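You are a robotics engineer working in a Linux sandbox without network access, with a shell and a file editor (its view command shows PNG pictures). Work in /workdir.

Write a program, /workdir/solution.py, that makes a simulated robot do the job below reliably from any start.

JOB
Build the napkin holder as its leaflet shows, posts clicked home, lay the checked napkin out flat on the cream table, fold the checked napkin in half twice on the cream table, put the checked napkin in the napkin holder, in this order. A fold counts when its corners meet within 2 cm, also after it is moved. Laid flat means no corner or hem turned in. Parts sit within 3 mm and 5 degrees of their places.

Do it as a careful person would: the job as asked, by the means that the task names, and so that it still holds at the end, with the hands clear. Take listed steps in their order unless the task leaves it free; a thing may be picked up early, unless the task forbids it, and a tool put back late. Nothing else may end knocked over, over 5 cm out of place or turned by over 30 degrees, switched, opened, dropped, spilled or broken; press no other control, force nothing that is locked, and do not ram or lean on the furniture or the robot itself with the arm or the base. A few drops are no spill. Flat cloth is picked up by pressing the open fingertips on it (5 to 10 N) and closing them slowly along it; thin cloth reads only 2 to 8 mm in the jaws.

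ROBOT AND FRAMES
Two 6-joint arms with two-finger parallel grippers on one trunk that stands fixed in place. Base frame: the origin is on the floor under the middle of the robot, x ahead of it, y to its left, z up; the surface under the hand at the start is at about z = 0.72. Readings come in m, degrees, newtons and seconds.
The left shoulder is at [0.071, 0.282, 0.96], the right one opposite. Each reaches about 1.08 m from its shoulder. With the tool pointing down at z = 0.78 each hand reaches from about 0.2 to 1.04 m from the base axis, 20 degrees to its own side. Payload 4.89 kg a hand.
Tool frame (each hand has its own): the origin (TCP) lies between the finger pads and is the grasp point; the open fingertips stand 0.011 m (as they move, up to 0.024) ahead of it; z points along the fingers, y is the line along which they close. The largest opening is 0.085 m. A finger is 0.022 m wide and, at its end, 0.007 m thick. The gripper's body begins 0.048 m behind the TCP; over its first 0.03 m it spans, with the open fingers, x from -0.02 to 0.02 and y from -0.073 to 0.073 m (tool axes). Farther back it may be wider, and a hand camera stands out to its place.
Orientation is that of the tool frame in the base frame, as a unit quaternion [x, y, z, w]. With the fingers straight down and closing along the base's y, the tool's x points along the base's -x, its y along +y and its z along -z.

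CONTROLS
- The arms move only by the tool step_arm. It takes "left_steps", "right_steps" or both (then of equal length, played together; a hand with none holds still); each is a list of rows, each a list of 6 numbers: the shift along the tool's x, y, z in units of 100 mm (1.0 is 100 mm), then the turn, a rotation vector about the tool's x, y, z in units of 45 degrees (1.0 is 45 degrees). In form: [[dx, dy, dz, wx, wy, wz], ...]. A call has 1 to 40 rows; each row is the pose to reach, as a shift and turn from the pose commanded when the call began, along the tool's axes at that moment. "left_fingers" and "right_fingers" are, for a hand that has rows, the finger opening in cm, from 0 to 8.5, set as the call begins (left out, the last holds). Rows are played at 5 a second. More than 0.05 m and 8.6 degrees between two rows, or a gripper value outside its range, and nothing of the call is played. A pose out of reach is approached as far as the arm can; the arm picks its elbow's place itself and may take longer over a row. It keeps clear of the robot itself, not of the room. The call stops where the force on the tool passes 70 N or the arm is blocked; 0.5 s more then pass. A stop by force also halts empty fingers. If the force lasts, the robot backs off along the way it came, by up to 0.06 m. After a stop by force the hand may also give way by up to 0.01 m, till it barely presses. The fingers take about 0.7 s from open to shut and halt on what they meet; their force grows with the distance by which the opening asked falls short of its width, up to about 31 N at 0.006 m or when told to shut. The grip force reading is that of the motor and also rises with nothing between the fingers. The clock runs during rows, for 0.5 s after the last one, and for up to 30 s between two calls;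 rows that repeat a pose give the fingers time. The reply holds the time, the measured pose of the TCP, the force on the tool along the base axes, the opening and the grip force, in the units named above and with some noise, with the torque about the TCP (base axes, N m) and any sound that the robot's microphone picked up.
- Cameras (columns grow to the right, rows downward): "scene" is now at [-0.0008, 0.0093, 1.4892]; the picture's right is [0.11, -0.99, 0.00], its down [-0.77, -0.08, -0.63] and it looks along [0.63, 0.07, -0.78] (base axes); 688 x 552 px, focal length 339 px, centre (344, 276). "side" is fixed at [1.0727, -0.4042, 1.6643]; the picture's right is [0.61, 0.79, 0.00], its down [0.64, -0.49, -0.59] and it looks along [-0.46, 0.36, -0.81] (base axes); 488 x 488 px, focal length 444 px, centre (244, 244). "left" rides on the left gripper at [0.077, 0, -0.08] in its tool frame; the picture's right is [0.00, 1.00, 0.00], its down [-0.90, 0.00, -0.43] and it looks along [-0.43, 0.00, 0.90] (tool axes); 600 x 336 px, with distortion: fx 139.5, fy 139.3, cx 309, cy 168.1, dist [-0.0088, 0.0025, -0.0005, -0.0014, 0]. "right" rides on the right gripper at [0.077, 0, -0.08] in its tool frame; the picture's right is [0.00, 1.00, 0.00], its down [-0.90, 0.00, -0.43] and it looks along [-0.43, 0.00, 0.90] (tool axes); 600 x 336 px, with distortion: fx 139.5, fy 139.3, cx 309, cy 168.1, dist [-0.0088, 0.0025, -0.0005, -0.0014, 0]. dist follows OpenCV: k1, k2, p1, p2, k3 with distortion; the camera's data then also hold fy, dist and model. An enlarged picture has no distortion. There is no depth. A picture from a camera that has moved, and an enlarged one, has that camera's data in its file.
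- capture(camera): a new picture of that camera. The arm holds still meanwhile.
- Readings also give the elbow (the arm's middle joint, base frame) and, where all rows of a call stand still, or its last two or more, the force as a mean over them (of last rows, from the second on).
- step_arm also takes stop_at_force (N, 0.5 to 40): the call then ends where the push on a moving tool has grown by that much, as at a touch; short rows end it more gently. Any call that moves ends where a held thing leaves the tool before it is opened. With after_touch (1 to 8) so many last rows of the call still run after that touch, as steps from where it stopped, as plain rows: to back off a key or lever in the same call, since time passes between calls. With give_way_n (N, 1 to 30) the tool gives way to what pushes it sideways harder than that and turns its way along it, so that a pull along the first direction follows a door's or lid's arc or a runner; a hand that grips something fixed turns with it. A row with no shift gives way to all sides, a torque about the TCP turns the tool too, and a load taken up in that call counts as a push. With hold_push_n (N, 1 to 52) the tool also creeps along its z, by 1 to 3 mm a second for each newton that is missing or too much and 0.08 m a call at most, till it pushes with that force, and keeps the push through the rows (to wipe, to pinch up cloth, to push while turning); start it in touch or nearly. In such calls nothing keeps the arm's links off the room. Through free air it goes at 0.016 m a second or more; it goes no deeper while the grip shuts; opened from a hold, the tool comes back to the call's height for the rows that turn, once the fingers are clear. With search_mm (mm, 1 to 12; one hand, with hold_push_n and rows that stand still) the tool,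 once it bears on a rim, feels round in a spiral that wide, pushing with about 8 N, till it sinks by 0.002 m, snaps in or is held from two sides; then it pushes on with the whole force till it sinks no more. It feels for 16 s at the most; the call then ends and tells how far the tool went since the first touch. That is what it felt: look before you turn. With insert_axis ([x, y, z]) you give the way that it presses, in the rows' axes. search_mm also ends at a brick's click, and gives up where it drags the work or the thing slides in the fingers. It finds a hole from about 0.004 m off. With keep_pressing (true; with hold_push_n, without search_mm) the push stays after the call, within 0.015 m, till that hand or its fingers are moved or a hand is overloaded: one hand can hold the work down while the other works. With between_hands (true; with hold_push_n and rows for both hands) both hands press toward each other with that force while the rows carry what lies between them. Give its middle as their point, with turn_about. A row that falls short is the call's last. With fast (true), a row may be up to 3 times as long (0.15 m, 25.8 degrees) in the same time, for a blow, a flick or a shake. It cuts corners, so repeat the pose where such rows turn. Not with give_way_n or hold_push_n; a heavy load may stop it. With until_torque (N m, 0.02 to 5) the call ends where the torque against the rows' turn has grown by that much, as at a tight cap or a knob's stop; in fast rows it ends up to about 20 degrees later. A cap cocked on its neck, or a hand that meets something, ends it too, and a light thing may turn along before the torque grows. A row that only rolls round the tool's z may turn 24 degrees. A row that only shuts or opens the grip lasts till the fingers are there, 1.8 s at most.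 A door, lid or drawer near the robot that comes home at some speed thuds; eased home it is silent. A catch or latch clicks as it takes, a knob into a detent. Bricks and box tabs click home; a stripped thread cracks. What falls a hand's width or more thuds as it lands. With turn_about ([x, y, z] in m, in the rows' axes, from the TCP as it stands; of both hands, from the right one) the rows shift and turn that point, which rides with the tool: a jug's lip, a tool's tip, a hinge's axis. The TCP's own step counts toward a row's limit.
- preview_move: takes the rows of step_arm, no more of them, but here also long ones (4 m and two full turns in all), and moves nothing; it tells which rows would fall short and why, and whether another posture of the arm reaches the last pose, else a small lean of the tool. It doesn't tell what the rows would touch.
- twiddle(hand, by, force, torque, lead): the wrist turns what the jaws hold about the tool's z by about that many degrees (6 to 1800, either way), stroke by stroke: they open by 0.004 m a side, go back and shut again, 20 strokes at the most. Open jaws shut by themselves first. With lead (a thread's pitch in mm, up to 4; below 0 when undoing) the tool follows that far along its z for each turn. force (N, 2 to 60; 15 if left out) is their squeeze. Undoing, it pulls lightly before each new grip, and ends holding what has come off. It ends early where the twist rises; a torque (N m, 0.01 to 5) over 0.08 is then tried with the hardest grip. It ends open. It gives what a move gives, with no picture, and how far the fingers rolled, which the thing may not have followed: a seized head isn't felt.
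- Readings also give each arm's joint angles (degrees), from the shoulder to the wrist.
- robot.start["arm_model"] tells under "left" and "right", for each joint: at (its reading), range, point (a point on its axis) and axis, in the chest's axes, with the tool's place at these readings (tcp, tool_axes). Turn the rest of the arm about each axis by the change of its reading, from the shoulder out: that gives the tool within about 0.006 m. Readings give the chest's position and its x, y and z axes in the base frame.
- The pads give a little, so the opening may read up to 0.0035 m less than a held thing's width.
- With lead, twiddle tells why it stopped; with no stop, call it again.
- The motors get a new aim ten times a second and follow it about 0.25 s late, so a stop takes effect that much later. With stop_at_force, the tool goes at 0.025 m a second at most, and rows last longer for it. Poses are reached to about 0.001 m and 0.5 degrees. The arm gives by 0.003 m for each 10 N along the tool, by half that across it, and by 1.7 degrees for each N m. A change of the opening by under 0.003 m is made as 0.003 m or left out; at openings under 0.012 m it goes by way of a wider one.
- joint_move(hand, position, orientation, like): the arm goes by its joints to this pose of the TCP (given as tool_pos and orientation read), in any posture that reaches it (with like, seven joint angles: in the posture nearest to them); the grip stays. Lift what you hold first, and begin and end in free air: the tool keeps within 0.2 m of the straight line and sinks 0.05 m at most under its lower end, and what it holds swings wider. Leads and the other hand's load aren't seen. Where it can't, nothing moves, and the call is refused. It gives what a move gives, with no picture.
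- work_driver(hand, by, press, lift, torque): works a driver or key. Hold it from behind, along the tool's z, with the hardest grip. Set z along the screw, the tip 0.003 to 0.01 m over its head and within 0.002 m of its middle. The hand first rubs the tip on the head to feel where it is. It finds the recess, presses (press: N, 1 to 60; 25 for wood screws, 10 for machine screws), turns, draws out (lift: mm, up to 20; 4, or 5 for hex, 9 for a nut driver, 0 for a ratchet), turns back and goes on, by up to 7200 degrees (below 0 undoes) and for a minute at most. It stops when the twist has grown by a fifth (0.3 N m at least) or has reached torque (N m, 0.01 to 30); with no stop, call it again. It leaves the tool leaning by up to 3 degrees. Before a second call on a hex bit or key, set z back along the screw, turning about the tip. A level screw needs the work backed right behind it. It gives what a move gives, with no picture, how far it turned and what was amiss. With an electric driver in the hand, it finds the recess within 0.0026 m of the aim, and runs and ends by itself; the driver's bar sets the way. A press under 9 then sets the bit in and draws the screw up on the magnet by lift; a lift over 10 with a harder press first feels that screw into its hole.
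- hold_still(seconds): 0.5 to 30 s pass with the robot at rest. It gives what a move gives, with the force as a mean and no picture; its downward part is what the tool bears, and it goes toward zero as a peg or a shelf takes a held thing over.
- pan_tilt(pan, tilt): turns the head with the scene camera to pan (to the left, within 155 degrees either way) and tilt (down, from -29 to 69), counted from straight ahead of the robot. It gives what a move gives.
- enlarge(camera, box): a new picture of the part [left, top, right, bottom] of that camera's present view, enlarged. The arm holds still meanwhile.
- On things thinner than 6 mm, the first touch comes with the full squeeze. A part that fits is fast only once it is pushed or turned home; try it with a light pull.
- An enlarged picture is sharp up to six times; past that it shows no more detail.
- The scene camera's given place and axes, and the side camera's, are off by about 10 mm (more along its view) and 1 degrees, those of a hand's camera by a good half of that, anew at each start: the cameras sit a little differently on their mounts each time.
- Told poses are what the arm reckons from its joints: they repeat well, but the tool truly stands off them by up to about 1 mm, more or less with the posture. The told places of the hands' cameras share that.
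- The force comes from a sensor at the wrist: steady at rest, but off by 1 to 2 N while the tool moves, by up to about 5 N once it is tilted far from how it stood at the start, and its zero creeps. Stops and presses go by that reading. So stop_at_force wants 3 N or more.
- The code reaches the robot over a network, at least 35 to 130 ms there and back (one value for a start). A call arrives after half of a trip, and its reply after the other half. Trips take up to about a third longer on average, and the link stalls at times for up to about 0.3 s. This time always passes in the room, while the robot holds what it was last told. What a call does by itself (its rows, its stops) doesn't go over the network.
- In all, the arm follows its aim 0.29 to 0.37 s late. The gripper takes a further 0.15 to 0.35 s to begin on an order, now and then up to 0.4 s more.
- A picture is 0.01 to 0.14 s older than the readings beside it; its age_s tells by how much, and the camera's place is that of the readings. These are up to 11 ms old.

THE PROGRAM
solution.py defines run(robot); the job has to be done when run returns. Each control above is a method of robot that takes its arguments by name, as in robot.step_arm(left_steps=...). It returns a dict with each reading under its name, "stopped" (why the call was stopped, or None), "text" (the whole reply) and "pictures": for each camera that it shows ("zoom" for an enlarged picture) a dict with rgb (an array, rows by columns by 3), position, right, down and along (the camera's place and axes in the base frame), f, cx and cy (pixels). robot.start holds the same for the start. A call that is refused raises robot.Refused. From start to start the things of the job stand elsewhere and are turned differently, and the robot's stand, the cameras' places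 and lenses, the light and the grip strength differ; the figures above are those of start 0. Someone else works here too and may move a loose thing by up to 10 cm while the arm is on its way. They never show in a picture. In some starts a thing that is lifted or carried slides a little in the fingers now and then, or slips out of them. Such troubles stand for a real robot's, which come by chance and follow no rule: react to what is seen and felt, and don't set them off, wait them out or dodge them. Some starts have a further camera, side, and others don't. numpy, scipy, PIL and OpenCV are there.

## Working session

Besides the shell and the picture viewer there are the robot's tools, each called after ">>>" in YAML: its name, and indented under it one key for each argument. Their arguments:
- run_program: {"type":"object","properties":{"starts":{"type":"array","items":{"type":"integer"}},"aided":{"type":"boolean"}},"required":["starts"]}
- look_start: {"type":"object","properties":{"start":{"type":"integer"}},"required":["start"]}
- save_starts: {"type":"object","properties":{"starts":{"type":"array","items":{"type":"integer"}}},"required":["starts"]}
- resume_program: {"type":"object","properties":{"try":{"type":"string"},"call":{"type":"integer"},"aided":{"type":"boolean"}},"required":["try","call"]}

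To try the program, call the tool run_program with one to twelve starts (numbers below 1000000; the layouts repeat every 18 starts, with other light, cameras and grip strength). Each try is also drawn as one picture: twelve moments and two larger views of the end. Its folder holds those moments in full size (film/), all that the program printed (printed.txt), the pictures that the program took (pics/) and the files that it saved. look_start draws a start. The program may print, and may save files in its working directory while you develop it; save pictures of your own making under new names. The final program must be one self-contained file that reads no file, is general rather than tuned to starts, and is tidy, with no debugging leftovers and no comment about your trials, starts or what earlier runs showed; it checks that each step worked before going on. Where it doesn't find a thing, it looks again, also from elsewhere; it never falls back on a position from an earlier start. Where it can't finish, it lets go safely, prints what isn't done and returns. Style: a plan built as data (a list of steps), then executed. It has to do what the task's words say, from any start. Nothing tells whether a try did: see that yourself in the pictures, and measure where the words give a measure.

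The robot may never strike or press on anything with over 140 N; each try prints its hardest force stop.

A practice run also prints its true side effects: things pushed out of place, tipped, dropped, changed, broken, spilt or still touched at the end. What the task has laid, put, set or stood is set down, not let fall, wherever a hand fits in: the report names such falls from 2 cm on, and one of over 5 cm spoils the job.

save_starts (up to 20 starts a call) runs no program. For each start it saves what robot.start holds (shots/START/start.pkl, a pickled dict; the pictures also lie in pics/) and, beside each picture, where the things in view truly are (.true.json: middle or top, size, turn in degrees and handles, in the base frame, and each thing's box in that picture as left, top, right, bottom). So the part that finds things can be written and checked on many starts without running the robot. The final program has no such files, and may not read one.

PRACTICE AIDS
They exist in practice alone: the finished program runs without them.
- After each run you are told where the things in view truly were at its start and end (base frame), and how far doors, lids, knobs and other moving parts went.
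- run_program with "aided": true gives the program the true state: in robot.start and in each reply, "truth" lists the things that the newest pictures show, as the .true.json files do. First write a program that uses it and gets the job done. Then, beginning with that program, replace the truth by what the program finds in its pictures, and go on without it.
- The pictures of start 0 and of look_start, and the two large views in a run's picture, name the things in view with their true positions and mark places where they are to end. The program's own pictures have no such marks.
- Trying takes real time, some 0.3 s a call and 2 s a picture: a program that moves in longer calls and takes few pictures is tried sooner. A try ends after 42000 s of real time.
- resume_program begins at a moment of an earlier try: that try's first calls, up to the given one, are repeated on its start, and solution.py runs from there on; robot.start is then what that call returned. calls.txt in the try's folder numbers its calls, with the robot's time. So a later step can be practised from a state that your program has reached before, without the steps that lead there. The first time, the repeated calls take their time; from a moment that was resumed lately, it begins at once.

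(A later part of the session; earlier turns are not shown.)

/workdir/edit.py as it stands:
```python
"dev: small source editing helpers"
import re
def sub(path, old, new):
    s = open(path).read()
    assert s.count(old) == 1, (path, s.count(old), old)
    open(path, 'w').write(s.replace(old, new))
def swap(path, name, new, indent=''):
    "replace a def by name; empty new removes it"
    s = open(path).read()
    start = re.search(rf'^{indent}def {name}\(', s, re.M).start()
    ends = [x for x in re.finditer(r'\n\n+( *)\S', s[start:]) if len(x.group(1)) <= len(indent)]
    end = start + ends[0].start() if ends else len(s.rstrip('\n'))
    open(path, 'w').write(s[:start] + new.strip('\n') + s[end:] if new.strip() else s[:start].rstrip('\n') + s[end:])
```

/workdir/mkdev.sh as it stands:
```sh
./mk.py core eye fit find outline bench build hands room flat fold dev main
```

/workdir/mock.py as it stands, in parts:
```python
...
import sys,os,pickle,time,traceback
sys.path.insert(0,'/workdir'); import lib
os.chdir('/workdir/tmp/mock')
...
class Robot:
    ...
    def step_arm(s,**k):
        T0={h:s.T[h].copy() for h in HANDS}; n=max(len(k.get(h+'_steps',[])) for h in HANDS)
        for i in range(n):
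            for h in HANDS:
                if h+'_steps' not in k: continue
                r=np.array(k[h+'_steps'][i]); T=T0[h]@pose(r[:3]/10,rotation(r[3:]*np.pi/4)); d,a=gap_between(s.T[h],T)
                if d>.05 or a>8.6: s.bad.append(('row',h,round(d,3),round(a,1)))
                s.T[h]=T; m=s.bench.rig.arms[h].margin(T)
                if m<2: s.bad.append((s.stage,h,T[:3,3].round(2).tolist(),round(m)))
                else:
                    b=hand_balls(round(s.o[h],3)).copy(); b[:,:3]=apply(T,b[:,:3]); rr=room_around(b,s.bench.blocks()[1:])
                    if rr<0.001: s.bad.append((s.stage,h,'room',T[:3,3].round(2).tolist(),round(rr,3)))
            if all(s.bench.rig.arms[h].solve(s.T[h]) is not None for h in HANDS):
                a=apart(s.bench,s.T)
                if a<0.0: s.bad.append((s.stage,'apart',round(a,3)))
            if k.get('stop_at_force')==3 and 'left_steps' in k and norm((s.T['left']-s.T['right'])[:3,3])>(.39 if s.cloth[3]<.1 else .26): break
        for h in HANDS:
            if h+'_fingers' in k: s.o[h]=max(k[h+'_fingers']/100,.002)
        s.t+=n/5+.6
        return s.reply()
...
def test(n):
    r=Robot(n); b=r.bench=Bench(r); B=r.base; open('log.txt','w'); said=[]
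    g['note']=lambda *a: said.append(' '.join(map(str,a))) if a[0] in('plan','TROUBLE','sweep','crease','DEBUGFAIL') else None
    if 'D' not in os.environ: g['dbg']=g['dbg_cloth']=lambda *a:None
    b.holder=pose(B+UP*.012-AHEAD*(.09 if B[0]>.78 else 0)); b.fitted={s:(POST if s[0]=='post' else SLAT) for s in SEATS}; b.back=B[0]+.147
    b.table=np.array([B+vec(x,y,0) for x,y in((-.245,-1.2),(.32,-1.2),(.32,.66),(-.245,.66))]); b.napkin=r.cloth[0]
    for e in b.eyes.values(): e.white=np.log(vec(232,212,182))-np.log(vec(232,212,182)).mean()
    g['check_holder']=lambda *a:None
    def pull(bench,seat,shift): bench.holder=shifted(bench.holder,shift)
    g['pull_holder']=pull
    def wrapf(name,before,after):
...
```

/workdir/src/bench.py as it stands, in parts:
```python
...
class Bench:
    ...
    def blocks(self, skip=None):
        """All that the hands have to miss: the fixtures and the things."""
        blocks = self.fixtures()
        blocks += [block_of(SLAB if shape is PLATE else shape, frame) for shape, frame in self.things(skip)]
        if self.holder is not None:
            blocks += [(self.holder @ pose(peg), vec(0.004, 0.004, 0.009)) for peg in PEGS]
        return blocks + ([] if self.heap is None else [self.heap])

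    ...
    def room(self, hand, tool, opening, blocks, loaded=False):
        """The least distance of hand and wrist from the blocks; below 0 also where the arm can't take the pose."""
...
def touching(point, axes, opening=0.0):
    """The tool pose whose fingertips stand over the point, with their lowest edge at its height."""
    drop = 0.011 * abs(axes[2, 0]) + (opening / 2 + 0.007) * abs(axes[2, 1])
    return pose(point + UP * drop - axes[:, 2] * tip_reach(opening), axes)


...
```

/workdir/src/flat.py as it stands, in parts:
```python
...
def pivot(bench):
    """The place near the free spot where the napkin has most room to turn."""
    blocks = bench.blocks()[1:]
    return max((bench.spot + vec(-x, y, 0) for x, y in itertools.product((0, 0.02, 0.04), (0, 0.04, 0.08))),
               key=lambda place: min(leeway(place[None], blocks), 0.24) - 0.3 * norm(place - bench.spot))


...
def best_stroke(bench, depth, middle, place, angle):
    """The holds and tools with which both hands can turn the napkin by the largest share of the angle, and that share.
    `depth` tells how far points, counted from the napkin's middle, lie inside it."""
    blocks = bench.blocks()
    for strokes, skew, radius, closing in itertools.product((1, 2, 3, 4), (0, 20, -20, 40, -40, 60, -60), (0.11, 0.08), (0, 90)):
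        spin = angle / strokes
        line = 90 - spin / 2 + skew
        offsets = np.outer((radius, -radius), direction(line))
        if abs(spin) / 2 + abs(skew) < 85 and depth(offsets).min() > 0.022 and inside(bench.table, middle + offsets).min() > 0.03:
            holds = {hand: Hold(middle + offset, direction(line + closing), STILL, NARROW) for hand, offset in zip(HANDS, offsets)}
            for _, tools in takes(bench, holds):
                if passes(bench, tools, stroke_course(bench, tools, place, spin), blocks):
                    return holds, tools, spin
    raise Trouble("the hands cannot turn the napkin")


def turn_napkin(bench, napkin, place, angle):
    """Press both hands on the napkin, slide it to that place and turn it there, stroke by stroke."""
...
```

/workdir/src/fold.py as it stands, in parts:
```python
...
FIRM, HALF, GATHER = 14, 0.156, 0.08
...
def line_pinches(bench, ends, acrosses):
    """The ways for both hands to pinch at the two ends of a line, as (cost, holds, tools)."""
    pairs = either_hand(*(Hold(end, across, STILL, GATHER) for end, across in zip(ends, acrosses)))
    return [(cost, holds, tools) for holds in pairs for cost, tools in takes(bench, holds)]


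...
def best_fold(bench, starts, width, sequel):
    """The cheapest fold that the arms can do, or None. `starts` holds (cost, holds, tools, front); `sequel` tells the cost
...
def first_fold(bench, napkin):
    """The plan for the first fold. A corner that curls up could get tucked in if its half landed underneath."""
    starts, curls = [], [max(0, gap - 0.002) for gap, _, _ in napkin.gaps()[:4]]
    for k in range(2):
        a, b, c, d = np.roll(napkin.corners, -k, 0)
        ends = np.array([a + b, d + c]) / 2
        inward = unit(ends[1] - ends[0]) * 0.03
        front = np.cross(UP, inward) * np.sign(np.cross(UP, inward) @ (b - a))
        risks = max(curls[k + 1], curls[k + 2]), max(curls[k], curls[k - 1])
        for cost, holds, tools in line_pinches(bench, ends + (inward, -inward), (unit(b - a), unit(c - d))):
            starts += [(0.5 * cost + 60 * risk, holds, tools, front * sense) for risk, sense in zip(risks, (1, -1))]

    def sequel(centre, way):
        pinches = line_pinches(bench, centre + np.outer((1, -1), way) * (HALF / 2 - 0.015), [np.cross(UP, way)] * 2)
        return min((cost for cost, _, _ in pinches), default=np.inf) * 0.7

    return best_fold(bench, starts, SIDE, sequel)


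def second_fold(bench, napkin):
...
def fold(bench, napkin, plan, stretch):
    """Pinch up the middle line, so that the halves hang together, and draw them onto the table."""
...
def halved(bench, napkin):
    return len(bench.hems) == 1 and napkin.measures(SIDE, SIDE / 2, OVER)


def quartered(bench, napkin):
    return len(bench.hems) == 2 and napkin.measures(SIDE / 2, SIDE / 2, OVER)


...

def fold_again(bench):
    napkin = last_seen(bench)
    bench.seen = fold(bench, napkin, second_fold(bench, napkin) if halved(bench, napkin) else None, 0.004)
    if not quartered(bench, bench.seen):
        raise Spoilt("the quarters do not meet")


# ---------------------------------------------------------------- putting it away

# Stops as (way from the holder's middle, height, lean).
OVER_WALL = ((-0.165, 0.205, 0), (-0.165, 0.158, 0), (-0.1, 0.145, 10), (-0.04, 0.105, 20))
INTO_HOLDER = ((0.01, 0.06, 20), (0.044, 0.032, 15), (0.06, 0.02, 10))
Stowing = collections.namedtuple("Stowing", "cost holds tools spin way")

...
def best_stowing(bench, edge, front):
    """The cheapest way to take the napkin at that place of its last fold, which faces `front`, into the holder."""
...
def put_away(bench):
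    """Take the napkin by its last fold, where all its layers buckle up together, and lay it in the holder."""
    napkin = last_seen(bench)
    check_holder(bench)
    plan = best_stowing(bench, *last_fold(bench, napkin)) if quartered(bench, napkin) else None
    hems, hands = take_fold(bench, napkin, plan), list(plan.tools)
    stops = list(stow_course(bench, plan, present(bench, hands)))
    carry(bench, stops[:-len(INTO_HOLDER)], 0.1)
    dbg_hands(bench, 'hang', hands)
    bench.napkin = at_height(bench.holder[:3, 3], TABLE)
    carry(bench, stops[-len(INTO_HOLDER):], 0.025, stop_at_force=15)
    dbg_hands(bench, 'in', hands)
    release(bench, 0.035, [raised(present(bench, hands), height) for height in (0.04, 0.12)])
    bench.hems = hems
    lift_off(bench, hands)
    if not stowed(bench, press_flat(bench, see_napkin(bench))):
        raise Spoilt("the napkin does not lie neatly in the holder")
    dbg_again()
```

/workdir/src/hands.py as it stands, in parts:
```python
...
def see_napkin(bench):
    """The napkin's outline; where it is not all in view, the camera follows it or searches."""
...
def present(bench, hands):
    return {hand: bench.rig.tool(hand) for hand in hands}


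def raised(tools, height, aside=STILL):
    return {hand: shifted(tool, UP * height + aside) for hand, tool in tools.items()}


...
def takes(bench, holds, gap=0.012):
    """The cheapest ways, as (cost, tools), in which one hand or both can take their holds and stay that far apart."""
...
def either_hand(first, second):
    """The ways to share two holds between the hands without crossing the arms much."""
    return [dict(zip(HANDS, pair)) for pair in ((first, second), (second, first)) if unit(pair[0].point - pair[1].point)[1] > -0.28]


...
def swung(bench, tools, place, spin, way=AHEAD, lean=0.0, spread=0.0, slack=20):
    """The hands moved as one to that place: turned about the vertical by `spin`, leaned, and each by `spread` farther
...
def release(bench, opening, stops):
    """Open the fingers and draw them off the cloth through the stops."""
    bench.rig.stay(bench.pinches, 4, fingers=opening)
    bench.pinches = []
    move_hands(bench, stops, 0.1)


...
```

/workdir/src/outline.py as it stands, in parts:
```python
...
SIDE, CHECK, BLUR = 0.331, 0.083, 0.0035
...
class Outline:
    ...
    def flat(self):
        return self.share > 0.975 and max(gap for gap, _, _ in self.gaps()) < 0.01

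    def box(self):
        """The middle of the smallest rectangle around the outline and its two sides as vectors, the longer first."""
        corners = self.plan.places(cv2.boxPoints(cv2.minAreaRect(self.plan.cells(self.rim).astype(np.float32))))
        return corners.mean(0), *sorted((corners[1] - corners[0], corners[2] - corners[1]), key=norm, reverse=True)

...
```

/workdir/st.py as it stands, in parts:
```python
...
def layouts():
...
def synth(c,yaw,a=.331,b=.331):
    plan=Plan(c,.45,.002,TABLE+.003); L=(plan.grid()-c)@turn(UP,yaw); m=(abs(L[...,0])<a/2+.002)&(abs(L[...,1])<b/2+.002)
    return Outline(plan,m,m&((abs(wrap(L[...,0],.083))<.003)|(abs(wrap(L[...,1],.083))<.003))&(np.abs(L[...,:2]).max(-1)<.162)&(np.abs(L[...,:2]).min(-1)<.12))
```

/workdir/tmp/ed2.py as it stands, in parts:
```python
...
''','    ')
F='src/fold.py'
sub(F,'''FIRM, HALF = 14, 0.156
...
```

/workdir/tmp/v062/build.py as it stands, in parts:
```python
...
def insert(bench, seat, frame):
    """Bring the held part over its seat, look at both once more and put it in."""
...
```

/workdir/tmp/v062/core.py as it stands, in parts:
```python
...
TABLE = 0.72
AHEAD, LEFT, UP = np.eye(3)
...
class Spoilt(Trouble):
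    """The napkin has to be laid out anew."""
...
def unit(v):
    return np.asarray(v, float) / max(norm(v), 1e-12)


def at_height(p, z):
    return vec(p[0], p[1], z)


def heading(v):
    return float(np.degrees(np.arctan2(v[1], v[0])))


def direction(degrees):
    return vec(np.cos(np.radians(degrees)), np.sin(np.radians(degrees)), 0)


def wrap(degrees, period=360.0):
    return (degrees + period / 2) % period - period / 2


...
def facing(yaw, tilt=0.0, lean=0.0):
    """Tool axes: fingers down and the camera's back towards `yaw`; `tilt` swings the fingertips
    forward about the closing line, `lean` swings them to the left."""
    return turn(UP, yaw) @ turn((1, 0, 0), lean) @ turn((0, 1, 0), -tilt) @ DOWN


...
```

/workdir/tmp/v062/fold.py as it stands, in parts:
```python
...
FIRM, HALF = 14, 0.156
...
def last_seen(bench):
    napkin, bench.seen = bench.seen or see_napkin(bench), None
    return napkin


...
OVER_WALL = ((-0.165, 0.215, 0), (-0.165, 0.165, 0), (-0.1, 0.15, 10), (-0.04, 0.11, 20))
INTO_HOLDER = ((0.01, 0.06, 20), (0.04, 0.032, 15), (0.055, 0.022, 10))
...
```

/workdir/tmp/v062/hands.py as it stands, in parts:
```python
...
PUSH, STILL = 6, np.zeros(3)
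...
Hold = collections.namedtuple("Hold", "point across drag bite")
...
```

```bash
cd /workdir; python3 - <<'E'
import sys; sys.path.insert(0,'/workdir')
from edit import *
M='mock.py'
sub(M,"a[0] in('plan',","a[0] in('plan','plan turn','turn',")
sub(M,"s.o[h]=max(k[h+'_fingers']/100,.002)","s.o[h]=max(k[h+'_fingers']/100,.003 if s.stage in('fold','put_away') else .002)")
E
cat > tmp/f2.py <<'E'
import sys; sys.path.insert(0,'/workdir')
from st import *
L=layouts()
for k in (0,13,16):
    b=L[k]; b.hems=[]
    for w in (0,90,180,-90):
        t=time.time(); p=best_stowing(b,b.spot+direction(w)*HALF/2,direction(w)); print(k,w,p and (round(p.cost,2),round(heading(p.way))),round(time.time()-t,1))
E
python3 tmp/f2.py
```

```text
0 0 None 0.3
0 90 None 0.3
0 180 None 0.4
0 -90 None 0.3
13 0 None 0.3
13 90 None 0.3
13 180 None 0.3
13 -90 None 0.3
16 0 (np.float64(0.36), -90) 0.2
16 90 None 0.4
16 180 (np.float64(0.36), -90) 0.2
16 -90 (np.float64(0.0), -90) 0.2
```

```bash
cd /workdir; cat > tmp/f2.py <<'E'
import sys; sys.path.insert(0,'/workdir')
from st import *
L=layouts()
b=L[0]; b.hems=[]; blocks=b.blocks(); middle=at_height(b.holder[:3,3],TABLE)
for yaw in (90,-90):
  tools={'right':touching(b.spot,facing(yaw))}
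  for along,z,lean in OVER_WALL+INTO_HOLDER+((.055,.022,10),(.06,.022,10),(.06,.022,8),(.065,.022,5),(.07,.022,0)):
    T=swung(b,tools,middle+AHEAD*along+UP*z,0,AHEAD,lean)['right']
    print(yaw,along,z,lean,round(b.room('right',T,.02,blocks),4),round(b.room('right',T,.035,blocks),4))
E
python3 tmp/f2.py | head -12
```

```text
90 -0.165 0.205 0 0.1526 0.1515
90 -0.165 0.158 0 0.1073 0.1056
90 -0.1 0.145 10 0.089 0.09
90 -0.04 0.105 20 0.0752 0.0732
90 0.01 0.06 20 0.0451 0.043
90 0.044 0.032 15 0.0142 0.0083
90 0.06 0.02 10 -0.0008 -0.0047
90 0.055 0.022 10 0.004 -0.0012
90 0.06 0.022 10 0.0008 -0.0028
90 0.06 0.022 8 0.0025 -0.0013
90 0.065 0.022 5 0.0023 0.0
90 0.07 0.022 0 0.0037 0.0025
```

```bash
cd /workdir; python3 - <<'E'
import sys; sys.path.insert(0,'/workdir')
from edit import *
F='src/fold.py'
sub(F,'(0.06, 0.02, 10))','(0.06, 0.022, 6))')
sub(F,'release(bench, 0.035, [raised(present(bench, hands), height)','release(bench, 0.025, [raised(present(bench, hands), height)')
E
(N=30 python3 mock.py 0 13 7 > tmp/m1.txt 2>&1 & N=30 python3 mock.py 4 16 9 > tmp/m2.txt 2>&1; wait); cat tmp/m1.txt tmp/m2.txt | grep -v sweep| cut -c1-200
```

```text
0 (0.67, 0.046) ok spot [0.62 0.05] holder [ 0.64 -0.38] t 450 cpu 27 0 [] 
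      plan cone 3.97 3.72   b push 6 spin -67 way -90 run 0.09 [0.625 0.046]
      plan tri 1.94 1.9  scrape bb push 6 spin 8 way 0 run 0.09 [0.625 0.046]
      turn [('l', [0.694, 0.112], -34, 0), ('r', [0.606, -0.021], -34, 28)]
      plan turn 135 68 [0.585 0.046]
      turn [('l', [0.662, 0.068], -74, 0), ('r', [0.509, 0.022], -74, 28)]
      plan turn 135 68 [0.585 0.046]
      plan sq 0.95 0.75  scrape bd push 6 spin 0 way 0 run 0.09 [0.625 0.046]
      plan sq 0.5 0.17  scrape dd push 6 spin 88 way 0 run 0.09 [0.625 0.046]
      plan 0.72 spin -2 way -90
      plan 0.59 spin 0 way 0
      plan 0.13 spin 0 way 0
      crease [('r', [0.699, -0.384], 0, 0)]
13 (0.89, 0.045) fold the napkin in half again: the napkin does not lie as it should, or not within reach spot [0.83 0.03] holder [ 0.77 -0.4 ] t 398 cpu 26 0 [] 
      plan cone 3.93 3.74   b push 6 spin 24 way -90 run 0.09 [0.83 0.03]
      plan tri 1.97 1.9  scrape bb push 6 spin -8 way 0 run 0.09 [0.79 0.03]
      turn [('l', [0.77, 0.097], -56, 0), ('r', [0.855, -0.03], 124, 8)]
      plan turn -135 -67 [0.79 0.03]
      turn [('l', [0.713, 0.052], 74, 0), ('r', [0.866, 0.006], 74, 28)]
      plan turn -135 -67 [0.79 0.03]
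      plan sq 0.89 0.75  scrape db push 6 spin 0 way 0 run 0.09 [0.83 0.03]
      turn [('l', [0.901, 0.103], -44, 0), ('r', [0.748, -0.055], -44, 0)]
      plan turn 88 88 [0.79 0.03]
      plan sq 0.35 0.17  scrape dd push 6 spin 0 way 0 run 0.09 [0.83 0.03]
      plan 1.47 spin -2 way 180
7 (0.44, -0.105) ok spot [0.57 0.19] holder [ 0.41 -0.24] t 467 cpu 35 1 [('release', 'apart', np.float64(-0.002))] 
      plan cone 4.12 3.72   b push 6 spin 25 way 90 run 0.05 [0.575 0.265]
      plan tri 2.17 1.9   bb push 6 spin 9 way 0 run 0.09 [0.535 0.265]
      turn [('l', [0.518, 0.328], -56, 15), ('r', [0.605, 0.199], -56, 0)]
      plan turn -135 -68 [0.555 0.195]
      turn [('l', [0.478, 0.217], 74, 0), ('r', [0.631, 0.171], 74, 28)]
      plan turn -135 -68 [0.555 0.195]
      plan sq 1.3 0.75   db push 6 spin 0 way 0 run 0.09 [0.535 0.265]
      plan sq 0.79 0.15   dd push 6 spin 88 way 0 run 0.09 [0.535 0.195]
      plan 0.89 spin -2 way 90
      plan 1.0 spin 0 way 180
      plan 0.35 spin 90 way -90
      crease [('l', [0.41, -0.294], 90, 0)]
4 (0.59, -0.355) ok spot [0.64 0.05] holder [ 0.58 -0.38] t 440 cpu 38 0 [] 
      plan cone 4.09 3.78   b push 6 spin 26 way 90 run 0.05 [0.635 0.05 ]
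      plan tri 2.15 1.9   bb push 6 spin -9 way 180 run 0.09 [0.595 0.05 ]
      plan sq 0.85 0.74  scrape db push 6 spin -45 way -90 run 0.13 [0.635 0.05 ]
      turn [('l', [0.55, 0.132], 46, 0), ('r', [0.708, -0.021], 46, 0)]
      plan turn -92 -92 [0.635 0.05 ]
      plan sq 0.2 0.15  scrape dd push 6 spin 0 way 0 run 0.17 [0.635 0.05 ]
      plan 0.72 spin -2 way -90
      plan 0.67 spin 0 way 0
      plan 0.13 spin 0 way 0
      crease [('r', [0.643, -0.38], 0, 0)]
16 (0.54, -0.005) ok spot [0.51 0.01] holder [ 0.51 -0.42] t 445 cpu 29 0 [] 
      plan cone 3.97 3.72   b push 6 spin -65 way -90 run 0.09 [0.51 0.01]
      plan tri 1.97 1.9  scrape bb push 6 spin 8 way 0 run 0.09 [0.47 0.01]
      turn [('l', [0.539, 0.076], -34, 0), ('r', [0.451, -0.057], -34, 28)]
      plan turn 135 68 [0.47 0.01]
      turn [('l', [0.547, 0.032], -74, 0), ('r', [0.394, -0.014], -74, 28)]
      plan turn 135 68 [0.47 0.01]
      plan sq 0.89 0.75  scrape bd push 6 spin 0 way 0 run 0.09 [0.47 0.01]
      plan sq 0.44 0.17  scrape dd push 6 spin 88 way 0 run 0.09 [0.47 0.01]
      plan 0.72 spin -2 way 90
      plan 0.59 spin 0 way 0
      plan 0.13 spin 0 way 0
      crease [('r', [0.569, -0.42], 0, 0)]
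9 (0.49, 0.145) ok spot [0.46 0.06] holder [ 0.46 -0.31] t 472 cpu 25 0 [] 
      plan cone 4.05 3.72   b push 6 spin -66 way -90 run 0.09 [0.46  0.125]
      plan tri 2.02 1.9  scrape bb push 6 spin 9 way 0 run 0.09 [0.42  0.125]
      turn [('l', [0.489, 0.191], -34, 0), ('r', [0.401, 0.058], -34, 28)]
      plan turn 135 68 [0.42  0.055]
      turn [('l', [0.497, 0.077], -74, 0), ('r', [0.344, 0.031], -74, 28)]
      plan turn 135 68 [0.42  0.055]
      plan sq 1.02 0.75  scrape bd push 6 spin -1 way 0 run 0.05 [0.42  0.055]
      plan sq 0.56 0.17  scrape dd push 6 spin 88 way 0 run 0.05 [0.42  0.055]
      plan 0.83 spin -2 way 90
      plan 0.59 spin 0 way 0
      plan 0.13 spin 0 way 0
      crease [('l', [0.519, -0.305], 0, 0)]
```

```bash
cd /workdir; python3 - <<'E'
import sys; sys.path.insert(0,'/workdir')
from edit import *
sub('src/flat.py','for strokes, skew, radius, closing in itertools.product((1, 2, 3, 4), (0, 20, -20, 40, -40, 60, -60), (0.11, 0.08), (0, 90)):','for strokes, radius, skew, closing in itertools.product((1, 2, 3, 4), (0.11, 0.08), (0, 20, -20, 40, -40, 60, -60), (0, 90)):')
E
cat > tmp/f2.py <<'E'
import sys; sys.path.insert(0,'/workdir')
from st import *
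L=layouts()
for k in map(int,sys.argv[1:]):
    b=L[k]; b.hems=[]; out=[]
    for yaw in (0,7):
        p=first_fold(b,synth(b.spot,yaw))
        if p is None: out.append(None); continue
        for dx,dyaw in ((0,0),(.012,3),(-.012,-3)):
            q=second_fold(b,synth(p.centre+p.way*dx,heading(p.way)+dyaw,.16,.331))
            out.append((round(heading(p.way)),(p.centre-b.spot)[:2].round(2).tolist(),q and (round(q.cost,1),round(heading(q.way)),q.lean,[round(np.degrees(np.arccos(min(1,-T[2,2])))) for T in q.tools.values()])))
    print(k,b.spot[:2].round(2),str(out).replace('np.float64',''),flush=True)
E
(python3 tmp/f2.py 13 2 10 1 > tmp/m1.txt & python3 tmp/f2.py 11 15 7 14 > tmp/m2.txt; wait); cat tmp/m1.txt tmp/m2.txt
```

```text
13 [0.81 0.03] [(180, [-0.04, 0.0], None), (180, [-0.04, 0.0], ((1.5), -90, 35, [8, 28])), (180, [-0.04, 0.0], None), (180, [-0.04, 0.0], None), (180, [-0.04, 0.0], ((1.5), -90, 35, [8, 28])), (180, [-0.04, 0.0], None)]
2 [0.77 0.03] [(90, [0.0, 0.0], ((0.6), 0, 35, [0, 8])), (90, [0.0, 0.0], ((0.7), 0, 35, [8, 0])), (90, [0.0, 0.0], ((0.6), 0, 35, [0, 8])), (180, [-0.08, 0.06], ((1.5), -120, 35, [28, 0])), (180, [-0.08, 0.06], ((1.5), -120, 35, [28, 0])), (180, [-0.08, 0.06], ((1.4), -120, 35, [28, 0]))]
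10 [0.76 0.01] [(180, [-0.04, 0.12], ((1.7), -90, 35, [40, 8])), (180, [-0.04, 0.12], ((2.1), -90, 35, [8, 28])), (180, [-0.04, 0.12], ((1.4), -90, 35, [8, 28])), (180, [-0.04, 0.12], ((1.7), -90, 35, [40, 8])), (180, [-0.04, 0.12], ((2.1), -90, 35, [8, 28])), (180, [-0.04, 0.12], ((1.4), -90, 35, [8, 28]))]
1 [0.73 0.03] [(180, [-0.04, 0.06], ((1.1), -90, 35, [28, 0])), (180, [-0.04, 0.06], ((1.3), -90, 35, [28, 0])), (180, [-0.04, 0.06], ((1.4), -120, 35, [28, 0])), (90, [0.0, 0.0], ((0.6), 0, 35, [0, 8])), (90, [0.0, 0.0], ((0.6), 0, 35, [8, 0])), (90, [0.0, 0.0], ((0.6), 0, 35, [0, 8]))]
11 [0.76 0.02] [(90, [0.0, 0.06], ((0.6), 0, 35, [0, 8])), (90, [0.0, 0.06], ((0.6), 0, 35, [0, 8])), (90, [0.0, 0.06], ((0.6), 0, 35, [0, 8])), (0, [0.0, 0.0], None), (0, [0.0, 0.0], None), (0, [0.0, 0.0], ((1.4), 90, 35, [28, 0]))]
15 [0.76 0.02] [(90, [0.0, 0.0], ((0.6), 0, 35, [0, 8])), (90, [0.0, 0.0], ((0.6), 0, 35, [0, 8])), (90, [0.0, 0.0], ((0.6), 0, 35, [0, 8])), (0, [0.0, 0.0], ((1.1), -90, 35, [0, 28])), (0, [0.0, 0.0], None), (0, [0.0, 0.0], ((1.4), 90, 35, [28, 0]))]Traceback (most recent call last):
  File "/workdir/tmp/f2.py", line 5, in <module>
    b=L[k]; b.hems=[]; out=[]
      ~^^^
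KeyError: 7
```

```bash
cd /workdir; cat > tmp/f3.py <<'E'
import sys; sys.path.insert(0,'/workdir')
from st import *
L=layouts(); print(list(L))
for k in map(int,sys.argv[1:]):
    b=L[k]; b.hems=[]; print(k,b.spot[:2].round(3),'back',round(b.back,3),round(b.back_end,2),'edge',b.table.min(0)[0].round(3),'left',b.table.max(0)[1].round(2))
    for yaw,dy in itertools.product((-7,0,7),(0,.08)):
        c=b.spot+LEFT*dy; P=line_pinches(b,c+np.outer((1,-1),direction(yaw))*.1355,[direction(yaw+90)]*2)
        res=[]
        for cost,holds,tools in sorted(P,key=lambda p:p[0])[:5]:
            p=best_fold(b,[(0,holds,tools,direction(yaw+90*s)) for s in (1,-1)],SIDE,lambda c,w:0 if abs(w[1])>.9 else np.inf)
            res.append((round(float(cost),1),'L' if holds['left'].point[0]>c[0] else 'R',[round(np.degrees(np.arccos(min(1,-T[2,2])))) for T in tools.values()],p and (round(heading(p.way)),p.lean,(p.centre-b.spot)[:2].round(2).tolist())))
            if p: break
        print('  ',yaw,dy,res,flush=True)
E
(python3 tmp/f3.py 13 2 > tmp/m1.txt & python3 tmp/f3.py 10 11 > tmp/m2.txt; wait); cat tmp/m1.txt tmp/m2.txt
```

```text
[0, 1, 2, 3, 4, 5, 6, 9, 10, 11, 12, 13, 14, 15, 16, 17]
13 [0.815 0.029] back 1.05 2.0 edge 0.63 left 0.71
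   -7 0 [(2.8, 'L', [28, 28], (90, 20, [0.0, 0.12]))]
   -7 0.08 [(1.5, 'L', [15, 15], None), (2.0, 'L', [15, 15], None)]
   0 0 [(2.8, 'L', [28, 28], (90, 20, [0.0, 0.12]))]
   0 0.08 [(1.5, 'L', [15, 15], None), (2.0, 'L', [15, 15], None), (2.7, 'L', [15, 15], None), (3.2, 'L', [15, 15], None)]
   7 0 [(2.8, 'L', [28, 28], (90, 20, [0.0, 0.12]))]
   7 0.08 [(1.5, 'L', [15, 15], None), (2.0, 'L', [15, 15], None), (2.1, 'L', [15, 15], None), (2.5, 'L', [15, 15], None)]
2 [0.769 0.03 ] back 1.051 2.0 edge 0.586 left 0.71
   -7 0 [(1.0, 'L', [8, 8], None), (1.2, 'R', [8, 15], None), (1.5, 'L', [8, 8], None), (1.6, 'R', [8, 15], None), (1.9, 'R', [8, 15], None)]
   -7 0.08 [(0.0, 'L', [0, 0], None), (0.5, 'L', [0, 0], None), (3.0, 'R', [28, 28], (-90, 35, [0.0, -0.05]))]
   0 0 [(0.8, 'L', [8, 8], (90, 35, [0.0, 0.0]))]
   0 0.08 [(0.0, 'L', [0, 0], None), (0.5, 'L', [0, 0], None), (1.2, 'L', [0, 0], None), (1.7, 'L', [0, 0], None), (3.3, 'R', [28, 28], None)]
   7 0 [(0.4, 'L', [8, 0], None), (0.9, 'L', [8, 0], None), (1.0, 'L', [8, 0], None), (1.4, 'L', [8, 0], None), (1.9, 'R', [15, 15], (-90, 35, [0.0, -0.05]))]
   7 0.08 [(0.0, 'L', [0, 0], None), (0.5, 'L', [0, 0], None), (0.6, 'L', [0, 0], None), (1.0, 'L', [0, 0], None), (3.6, 'R', [28, 28], None)]
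[0, 1, 2, 3, 4, 5, 6, 9, 10, 11, 12, 13, 14, 15, 16, 17]
10 [0.764 0.009] back 0.984 -0.17 edge 0.586 left 0.37
   -7 0 [(1.2, 'R', [8, 15], None), (1.5, 'L', [15, 15], (90, 35, [0.0, 0.0]))]
   -7 0.08 [(0.0, 'L', [0, 0], None), (0.5, 'L', [0, 0], None), (2.8, 'R', [28, 28], (-90, 35, [0.0, -0.05]))]
   0 0 [(0.5, 'L', [8, 0], None), (1.0, 'L', [8, 0], None), (1.0, 'L', [8, 0], None), (1.5, 'R', [15, 15], (-90, 35, [0.0, 0.0]))]
   0 0.08 [(0.0, 'L', [0, 0], None), (0.5, 'L', [0, 0], None), (1.0, 'L', [0, 0], None), (1.5, 'L', [0, 0], None), (2.8, 'R', [28, 28], (-90, 35, [0.0, -0.05]))]
   7 0 [(0.4, 'L', [8, 0], None), (0.9, 'L', [8, 0], None), (1.0, 'L', [8, 0], None), (1.4, 'L', [8, 0], None), (1.5, 'R', [15, 15], (-90, 35, [0.0, 0.0]))]
   7 0.08 [(0.0, 'L', [0, 0], None), (0.5, 'L', [0, 0], None), (0.6, 'L', [0, 0], None), (1.0, 'L', [0, 0], None), (2.8, 'R', [28, 28], (-90, 35, [0.0, -0.05]))]
11 [0.764 0.02 ] back 1.004 -0.15 edge 0.58 left 0.47
   -7 0 [(1.2, 'R', [8, 15], None), (1.5, 'L', [15, 15], (90, 35, [0.0, 0.0]))]
   -7 0.08 [(0.0, 'L', [0, 0], None), (0.5, 'L', [0, 0], None), (2.8, 'R', [28, 28], (-90, 35, [0.0, -0.05]))]
   0 0 [(0.8, 'L', [8, 8], (90, 35, [0.0, 0.06]))]
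   0 0.08 [(0.0, 'L', [0, 0], None), (0.5, 'L', [0, 0], None), (1.1, 'L', [0, 0], None), (1.6, 'L', [0, 0], None), (2.8, 'R', [28, 28], None)]
   7 0 [(0.4, 'L', [8, 0], None), (0.9, 'L', [8, 0], None), (1.0, 'L', [8, 0], None), (1.4, 'L', [8, 0], None), (1.5, 'R', [15, 15], (-90, 35, [0.0, -0.05]))]
   7 0.08 [(0.0, 'L', [0, 0], None), (0.5, 'L', [0, 0], None), (0.6, 'L', [0, 0], None), (1.0, 'L', [0, 0], None), (2.8, 'R', [28, 28], None)]
```

```bash
cd /workdir; python3 - <<'E'
import sys; sys.path.insert(0,'/workdir')
from edit import *
F='src/fold.py'
swap(F,'line_pinches','''
def line_pinches(bench, ends, acrosses, gaps=(0.012,)):
    """The ways for both hands to pinch at the two ends of a line with those gaps between them, as (cost, holds, tools)."""
    pairs = either_hand(*(Hold(end, across, STILL, GATHER) for end, across in zip(ends, acrosses)))
    return list({cost: (cost, holds, tools) for holds in pairs for gap in gaps for cost, tools in takes(bench, holds, gap)}.values())
''')
sub(F,"(unit(b - a), unit(c - d))):","(unit(b - a), unit(c - d)), (0.012, 0.07)):")
sub(F,"default=np.inf) * 0.7","default=np.inf) * 1.2")
E
sed -i 's/13 2 10 1/13 2 10/' /dev/null; (python3 tmp/f2.py 13 2 10 9 > tmp/m1.txt & python3 tmp/f2.py 11 15 1 14 > tmp/m2.txt; wait); cat tmp/m1.txt tmp/m2.txt
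```

```text
13 [0.81 0.03] [(180, [-0.04, 0.0], None), (180, [-0.04, 0.0], ((1.5), -90, 35, [8, 28])), (180, [-0.04, 0.0], None), (180, [-0.04, 0.0], None), (180, [-0.04, 0.0], ((1.5), -90, 35, [8, 28])), (180, [-0.04, 0.0], None)]
2 [0.77 0.03] [(90, [0.0, 0.0], ((0.6), 0, 35, [0, 8])), (90, [0.0, 0.0], ((0.7), 0, 35, [8, 0])), (90, [0.0, 0.0], ((0.6), 0, 35, [0, 8])), (90, [0.0, 0.0], ((0.6), 0, 35, [0, 8])), (90, [0.0, 0.0], ((0.7), 0, 35, [8, 0])), (90, [0.0, 0.0], ((0.6), 0, 35, [0, 8]))]
10 [0.76 0.01] [(-90, [0.0, 0.0], ((0.6), 0, 35, [8, 0])), (-90, [0.0, 0.0], ((0.6), 0, 35, [8, 0])), (-90, [0.0, 0.0], ((0.6), 0, 35, [0, 8])), (90, [0.0, 0.06], ((0.6), 0, 35, [0, 8])), (90, [0.0, 0.06], ((0.6), 0, 35, [0, 8])), (90, [0.0, 0.06], ((0.6), 0, 35, [0, 8]))]
9 [0.48 0.07] [(-90, [0.0, 0.0], ((0.6), 0, 35, [0, 8])), (-90, [0.0, 0.0], ((0.6), 0, 35, [8, 0])), (-90, [0.0, 0.0], ((0.6), 0, 35, [0, 8])), (-90, [0.0, 0.0], ((0.6), 0, 35, [0, 8])), (-90, [0.0, 0.0], ((0.6), 0, 35, [8, 0])), (-90, [0.0, 0.0], ((0.6), 0, 35, [0, 8]))]
11 [0.76 0.02] [(90, [0.0, 0.06], ((0.6), 0, 35, [0, 8])), (90, [0.0, 0.06], ((0.6), 0, 35, [0, 8])), (90, [0.0, 0.06], ((0.6), 0, 35, [0, 8])), (90, [0.0, 0.0], ((0.6), 0, 35, [0, 8])), (90, [0.0, 0.0], ((0.6), 0, 35, [8, 0])), (90, [0.0, 0.0], ((0.6), 0, 35, [0, 8]))]
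15 [0.76 0.02] [(90, [0.0, 0.0], ((0.6), 0, 35, [0, 8])), (90, [0.0, 0.0], ((0.6), 0, 35, [0, 8])), (90, [0.0, 0.0], ((0.6), 0, 35, [0, 8])), (90, [0.0, 0.0], ((0.6), 0, 35, [0, 8])), (90, [0.0, 0.0], ((0.6), 0, 35, [0, 8])), (90, [0.0, 0.0], ((0.6), 0, 35, [0, 8]))]
1 [0.73 0.03] [(90, [0.0, 0.0], ((0.6), 0, 35, [0, 8])), (90, [0.0, 0.0], ((0.6), 0, 35, [8, 0])), (90, [0.0, 0.0], ((0.6), 0, 35, [0, 8])), (90, [0.0, 0.0], ((0.6), 0, 35, [0, 8])), (90, [0.0, 0.0], ((0.6), 0, 35, [8, 0])), (90, [0.0, 0.0], ((0.6), 0, 35, [0, 8]))]
14 [ 0.57 -0.02] [(-90, [0.0, 0.0], ((0.6), 0, 35, [8, 0])), (-90, [0.0, 0.0], ((0.6), 0, 35, [8, 0])), (-90, [0.0, 0.0], ((0.6), 0, 35, [0, 8])), (-90, [0.0, 0.0], ((0.6), 0, 35, [8, 0])), (-90, [0.0, 0.0], ((0.6), 0, 35, [8, 0])), (-90, [0.0, 0.0], ((0.6), 0, 35, [0, 8]))]sed: couldn't edit /dev/null: not a regular file
```

```bash
cd /workdir; python3 - <<'E'
import sys; sys.path.insert(0,'/workdir')
from edit import *
F='src/fold.py'
sub(F,"default=np.inf) * 1.2","default=np.inf) * 2")
swap(F,'fold_again','''
def fold_again(bench):
    """Where the hands cannot work on the halved napkin side by side, it is first turned to lie lengthwise."""
    napkin = last_seen(bench)
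    plan = second_fold(bench, napkin) if halved(bench, napkin) else None
    if halved(bench, napkin) and (plan is None or plan.cost > 1.3):
        turn_napkin(bench, napkin, pivot(bench), -wrap(heading(napkin.box()[1]), 180))
        napkin = see_napkin(bench)
        plan = second_fold(bench, napkin) if halved(bench, napkin) else None
    bench.seen = fold(bench, napkin, plan, 0.004)
    if not quartered(bench, bench.seen):
        raise Spoilt("the quarters do not meet")
''')
sub(F,"turn_napkin(bench, napkin, pivot(bench), -wrap","turn_napkin(bench, napkin, bench.spot, -wrap")
E
(N=30 python3 mock.py 13 2 10 14 > tmp/m1.txt 2>&1 & D=1 U=1 N=50 python3 mock.py 6 8 > tmp/m2.txt 2>&1; wait); cat tmp/m1.txt tmp/m2.txt | grep -v -e sweep -e "  turn" | cut -c1-200
```

```text
13 (0.89, 0.045) ok spot [0.83 0.03] holder [ 0.77 -0.4 ] t 529 cpu 41 0 [] 
      plan cone 3.93 3.74   b push 6 spin 24 way -90 run 0.09 [0.83 0.03]
      plan tri 1.97 1.9  scrape bb push 6 spin -8 way 0 run 0.09 [0.79 0.03]
      plan turn -135 -67 [0.79 0.03]
      plan turn -135 -67 [0.79 0.03]
      plan sq 0.89 0.75  scrape db push 6 spin 0 way 0 run 0.09 [0.83 0.03]
      plan turn 88 88 [0.79 0.03]
      plan sq 0.35 0.17  scrape dd push 6 spin 0 way 0 run 0.09 [0.83 0.03]
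      plan 3.81 spin -2 way 180
      plan turn 90 90 [0.83 0.03]
      plan 1.14 spin 0 way 180
      plan 0.35 spin 90 way -90
      crease [('r', [0.769, -0.46], 90, 0)]
2 (0.84, 0.045) ok spot [0.78 0.03] holder [ 0.72 -0.4 ] t 492 cpu 45 0 [] 
      plan cone 3.96 3.77   b push 6 spin 24 way -90 run 0.09 [0.78 0.03]
      plan tri 1.92 1.9  scrape bb push 6 spin 8 way 0 run 0.09 [0.78 0.03]
      plan turn -135 -68 [0.74 0.03]
      plan turn -135 -68 [0.74 0.03]
      plan sq 0.9 0.75  scrape db push 6 spin 0 way 0 run 0.09 [0.78 0.03]
      plan turn 88 88 [0.74 0.03]
      plan sq 0.39 0.17  scrape dd push 6 spin 0 way 0 run 0.09 [0.78 0.1 ]
      plan 2.52 spin -2 way 90
      plan 0.69 spin 0 way 0
      plan 0.13 spin 0 way 0
      crease [('r', [0.779, -0.4], 0, 0)]
10 (0.84, -0.305) ok spot [0.78 0.01] holder [ 0.72 -0.42] t 531 cpu 62 0 [] 
      plan cone 3.96 3.77   b push 6 spin 24 way -90 run 0.09 [0.78 0.01]
      plan tri 1.92 1.9  scrape bb push 6 spin 9 way 0 run 0.09 [0.78 0.01]
      plan turn -135 -68 [0.78 0.01]
      plan turn -135 -68 [0.78 0.01]
      plan sq 0.84 0.75  scrape db push 6 spin 0 way 0 run 0.09 [0.78 0.08]
      plan turn 88 88 [0.78 0.01]
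      plan sq 0.22 0.17  scrape dd push 6 spin 0 way 0 run 0.09 [0.82 0.01]
      plan 3.22 spin -2 way 180
      plan turn 90 90 [0.78 0.01]
      plan 1.06 spin 0 way 180
      plan 0.35 spin 90 way -90
      crease [('r', [0.721, -0.479], 90, 0)]
14 (0.59, -0.455) ok spot [ 0.64 -0.05] holder [ 0.58 -0.48] t 479 cpu 100 0 [] 
      plan cone 4.1 3.78   b push 6 spin 26 way 90 run 0.05 [ 0.635 -0.05 ]
      plan tri 2.14 1.9   bb push 6 spin 9 way 0 run 0.09 [ 0.635 -0.05 ]
      plan turn 135 67 [ 0.635 -0.05 ]
      plan turn 135 67 [ 0.635 -0.05 ]
      plan sq 0.77 0.74  scrape db push 6 spin 0 way -90 run 0.13 [ 0.635 -0.05 ]
      plan turn -92 -92 [ 0.635 -0.05 ]
      plan sq 0.22 0.17  scrape dd push 6 spin 0 way 0 run 0.17 [ 0.635 -0.05 ]
      plan 2.03 spin -2 way -90
      plan 0.67 spin 0 way 0
      plan 0.13 spin 0 way 0
      crease [('r', [0.643, -0.48], 0, 0)]
6 (0.64, -0.105) ok spot [0.6 0. ] holder [ 0.61 -0.43] t 1007 cpu 128 17 [('spread_out', 'right', 'room', [0.57, -0.47, 0.76], -0.001)] 
      plan cone 3.96 3.72   b push 6 spin -65 way -90 run 0.09 [0.595 0.   ]
      plan tri 1.94 1.9  scrape bb push 6 spin -9 way 0 run 0.09 [0.595 0.   ]
      plan turn 135 68 [0.555 0.08 ]
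      plan turn 135 68 [0.555 0.08 ]
      plan sq 0.95 0.74  scrape bd push 6 spin 0 way 0 run 0.09 [0.595 0.   ]
      plan sq 0.5 0.17  scrape dd push 6 spin 88 way 0 run 0.09 [0.595 0.   ]
      plan 2.03 spin -2 way 90
      plan 0.59 spin 0 way 0
      plan 0.13 spin 0 way 0
      crease [('r', [0.669, -0.43], 0, 0)]
      plan cone 0.46 0.0   b push 6 spin -135 way 90 run 0.09 [0.595 0.07 ]
      plan tri 1.94 1.9  scrape bb push 6 spin -9 way 0 run 0.09 [0.595 0.   ]
      plan turn 135 68 [0.555 0.08 ]
      plan turn 135 68 [0.555 0.08 ]
      plan sq 0.95 0.74  scrape bd push 6 spin 0 way 0 run 0.09 [0.595 0.   ]
      plan sq 0.5 0.17  scrape dd push 6 spin 88 way 0 run 0.09 [0.595 0.   ]
      plan 2.03 spin -2 way 90
      plan turn 90 90 [0.555 0.08 ]
      plan sq 0.2 0.0  scrape dd push 6 spin 0 way 0 run 0.09 [0.595 0.   ]
      plan sq 0.5 0.17  scrape dd push 6 spin 88 way 0 run 0.09 [0.595 0.   ]
8 (0.69, -0.055) ok spot [0.64 0.05] holder [ 0.66 -0.38] t 964 cpu 126 17 [('spread_out', 'right', 'room', [0.62, -0.42, 0.76], -0.001)] 
      plan cone 3.96 3.72   b push 6 spin -66 way -90 run 0.09 [0.645 0.05 ]
      plan tri 1.94 1.9  scrape bb push 6 spin 9 way 0 run 0.09 [0.645 0.05 ]
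      plan turn 135 68 [0.605 0.13 ]
      plan turn 135 68 [0.605 0.13 ]
      plan sq 0.95 0.74  scrape bd push 6 spin 0 way 0 run 0.09 [0.645 0.05 ]
      plan sq 0.5 0.17  scrape dd push 6 spin 88 way 0 run 0.09 [0.645 0.05 ]
      plan 2.03 spin -2 way 90
      plan 0.59 spin 0 way 0
      plan 0.13 spin 0 way 0
      crease [('r', [0.719, -0.38], 0, 0)]
      plan cone 0.46 0.0   b push 6 spin -135 way 90 run 0.09 [0.645 0.12 ]
      plan tri 1.94 1.9  scrape bb push 6 spin 9 way 0 run 0.09 [0.645 0.05 ]
      plan turn 135 68 [0.605 0.13 ]
      plan turn 135 68 [0.605 0.13 ]
      plan sq 0.95 0.74  scrape bd push 6 spin 0 way 0 run 0.09 [0.645 0.05 ]
      plan sq 0.5 0.17  scrape dd push 6 spin 88 way 0 run 0.09 [0.645 0.05 ]
      plan 2.03 spin -2 way 90
      plan sq 0.37 0.0  scrape dd push 6 spin 90 way 0 run 0.09 [0.645 0.05 ]
      plan sq 0.5 0.17  scrape dd push 6 spin 88 way 0 run 0.09 [0.645 0.05 ]
```

```bash
cd /workdir; python3 - <<'E'
import sys; sys.path.insert(0,'/workdir')
from edit import *
sub('src/fold.py',"return min((cost for cost, _, _ in pinches), default=np.inf) * 2","return 2 * max(0.05, min((cost for cost, _, _ in pinches), default=np.inf) - 0.7)")
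E
./mkdev.sh; (D=1 N=4 python3 mock.py 11 > tmp/m1.txt 2>&1 & N=4 python3 mock.py 7 > tmp/m2.txt 2>&1; wait); cat tmp/m1.txt tmp/m2.txt | cut -c1-200; python3 -m pyflakes solution.py 2>&1 | head; grep -n "part_hands\|\.turned\|\.push\b" solution.py
```

```text
11 (0.84, -0.205) ok spot [0.78 0.02] holder [ 0.72 -0.41] t 503 cpu 52 3 [('put_away', 'right', [0.85, 0.02, 0.84], -90)] 
      plan 1.65 spin -2 way 90
      plan 0.59 spin 0 way 0
      plan 0.13 spin 0 way 0
      crease [('r', [0.78, -0.41], 0, 0)]
7 (0.44, -0.105) ok spot [0.57 0.19] holder [ 0.41 -0.24] t 467 cpu 39 1 [('release', 'apart', np.float64(-0.002))] 
      plan 0.8 spin -2 way 90
      plan 1.0 spin 0 way 180
      plan 0.35 spin 90 way -90
      crease [('l', [0.41, -0.294], 90, 0)]
python3.13: No module named pyflakes
```

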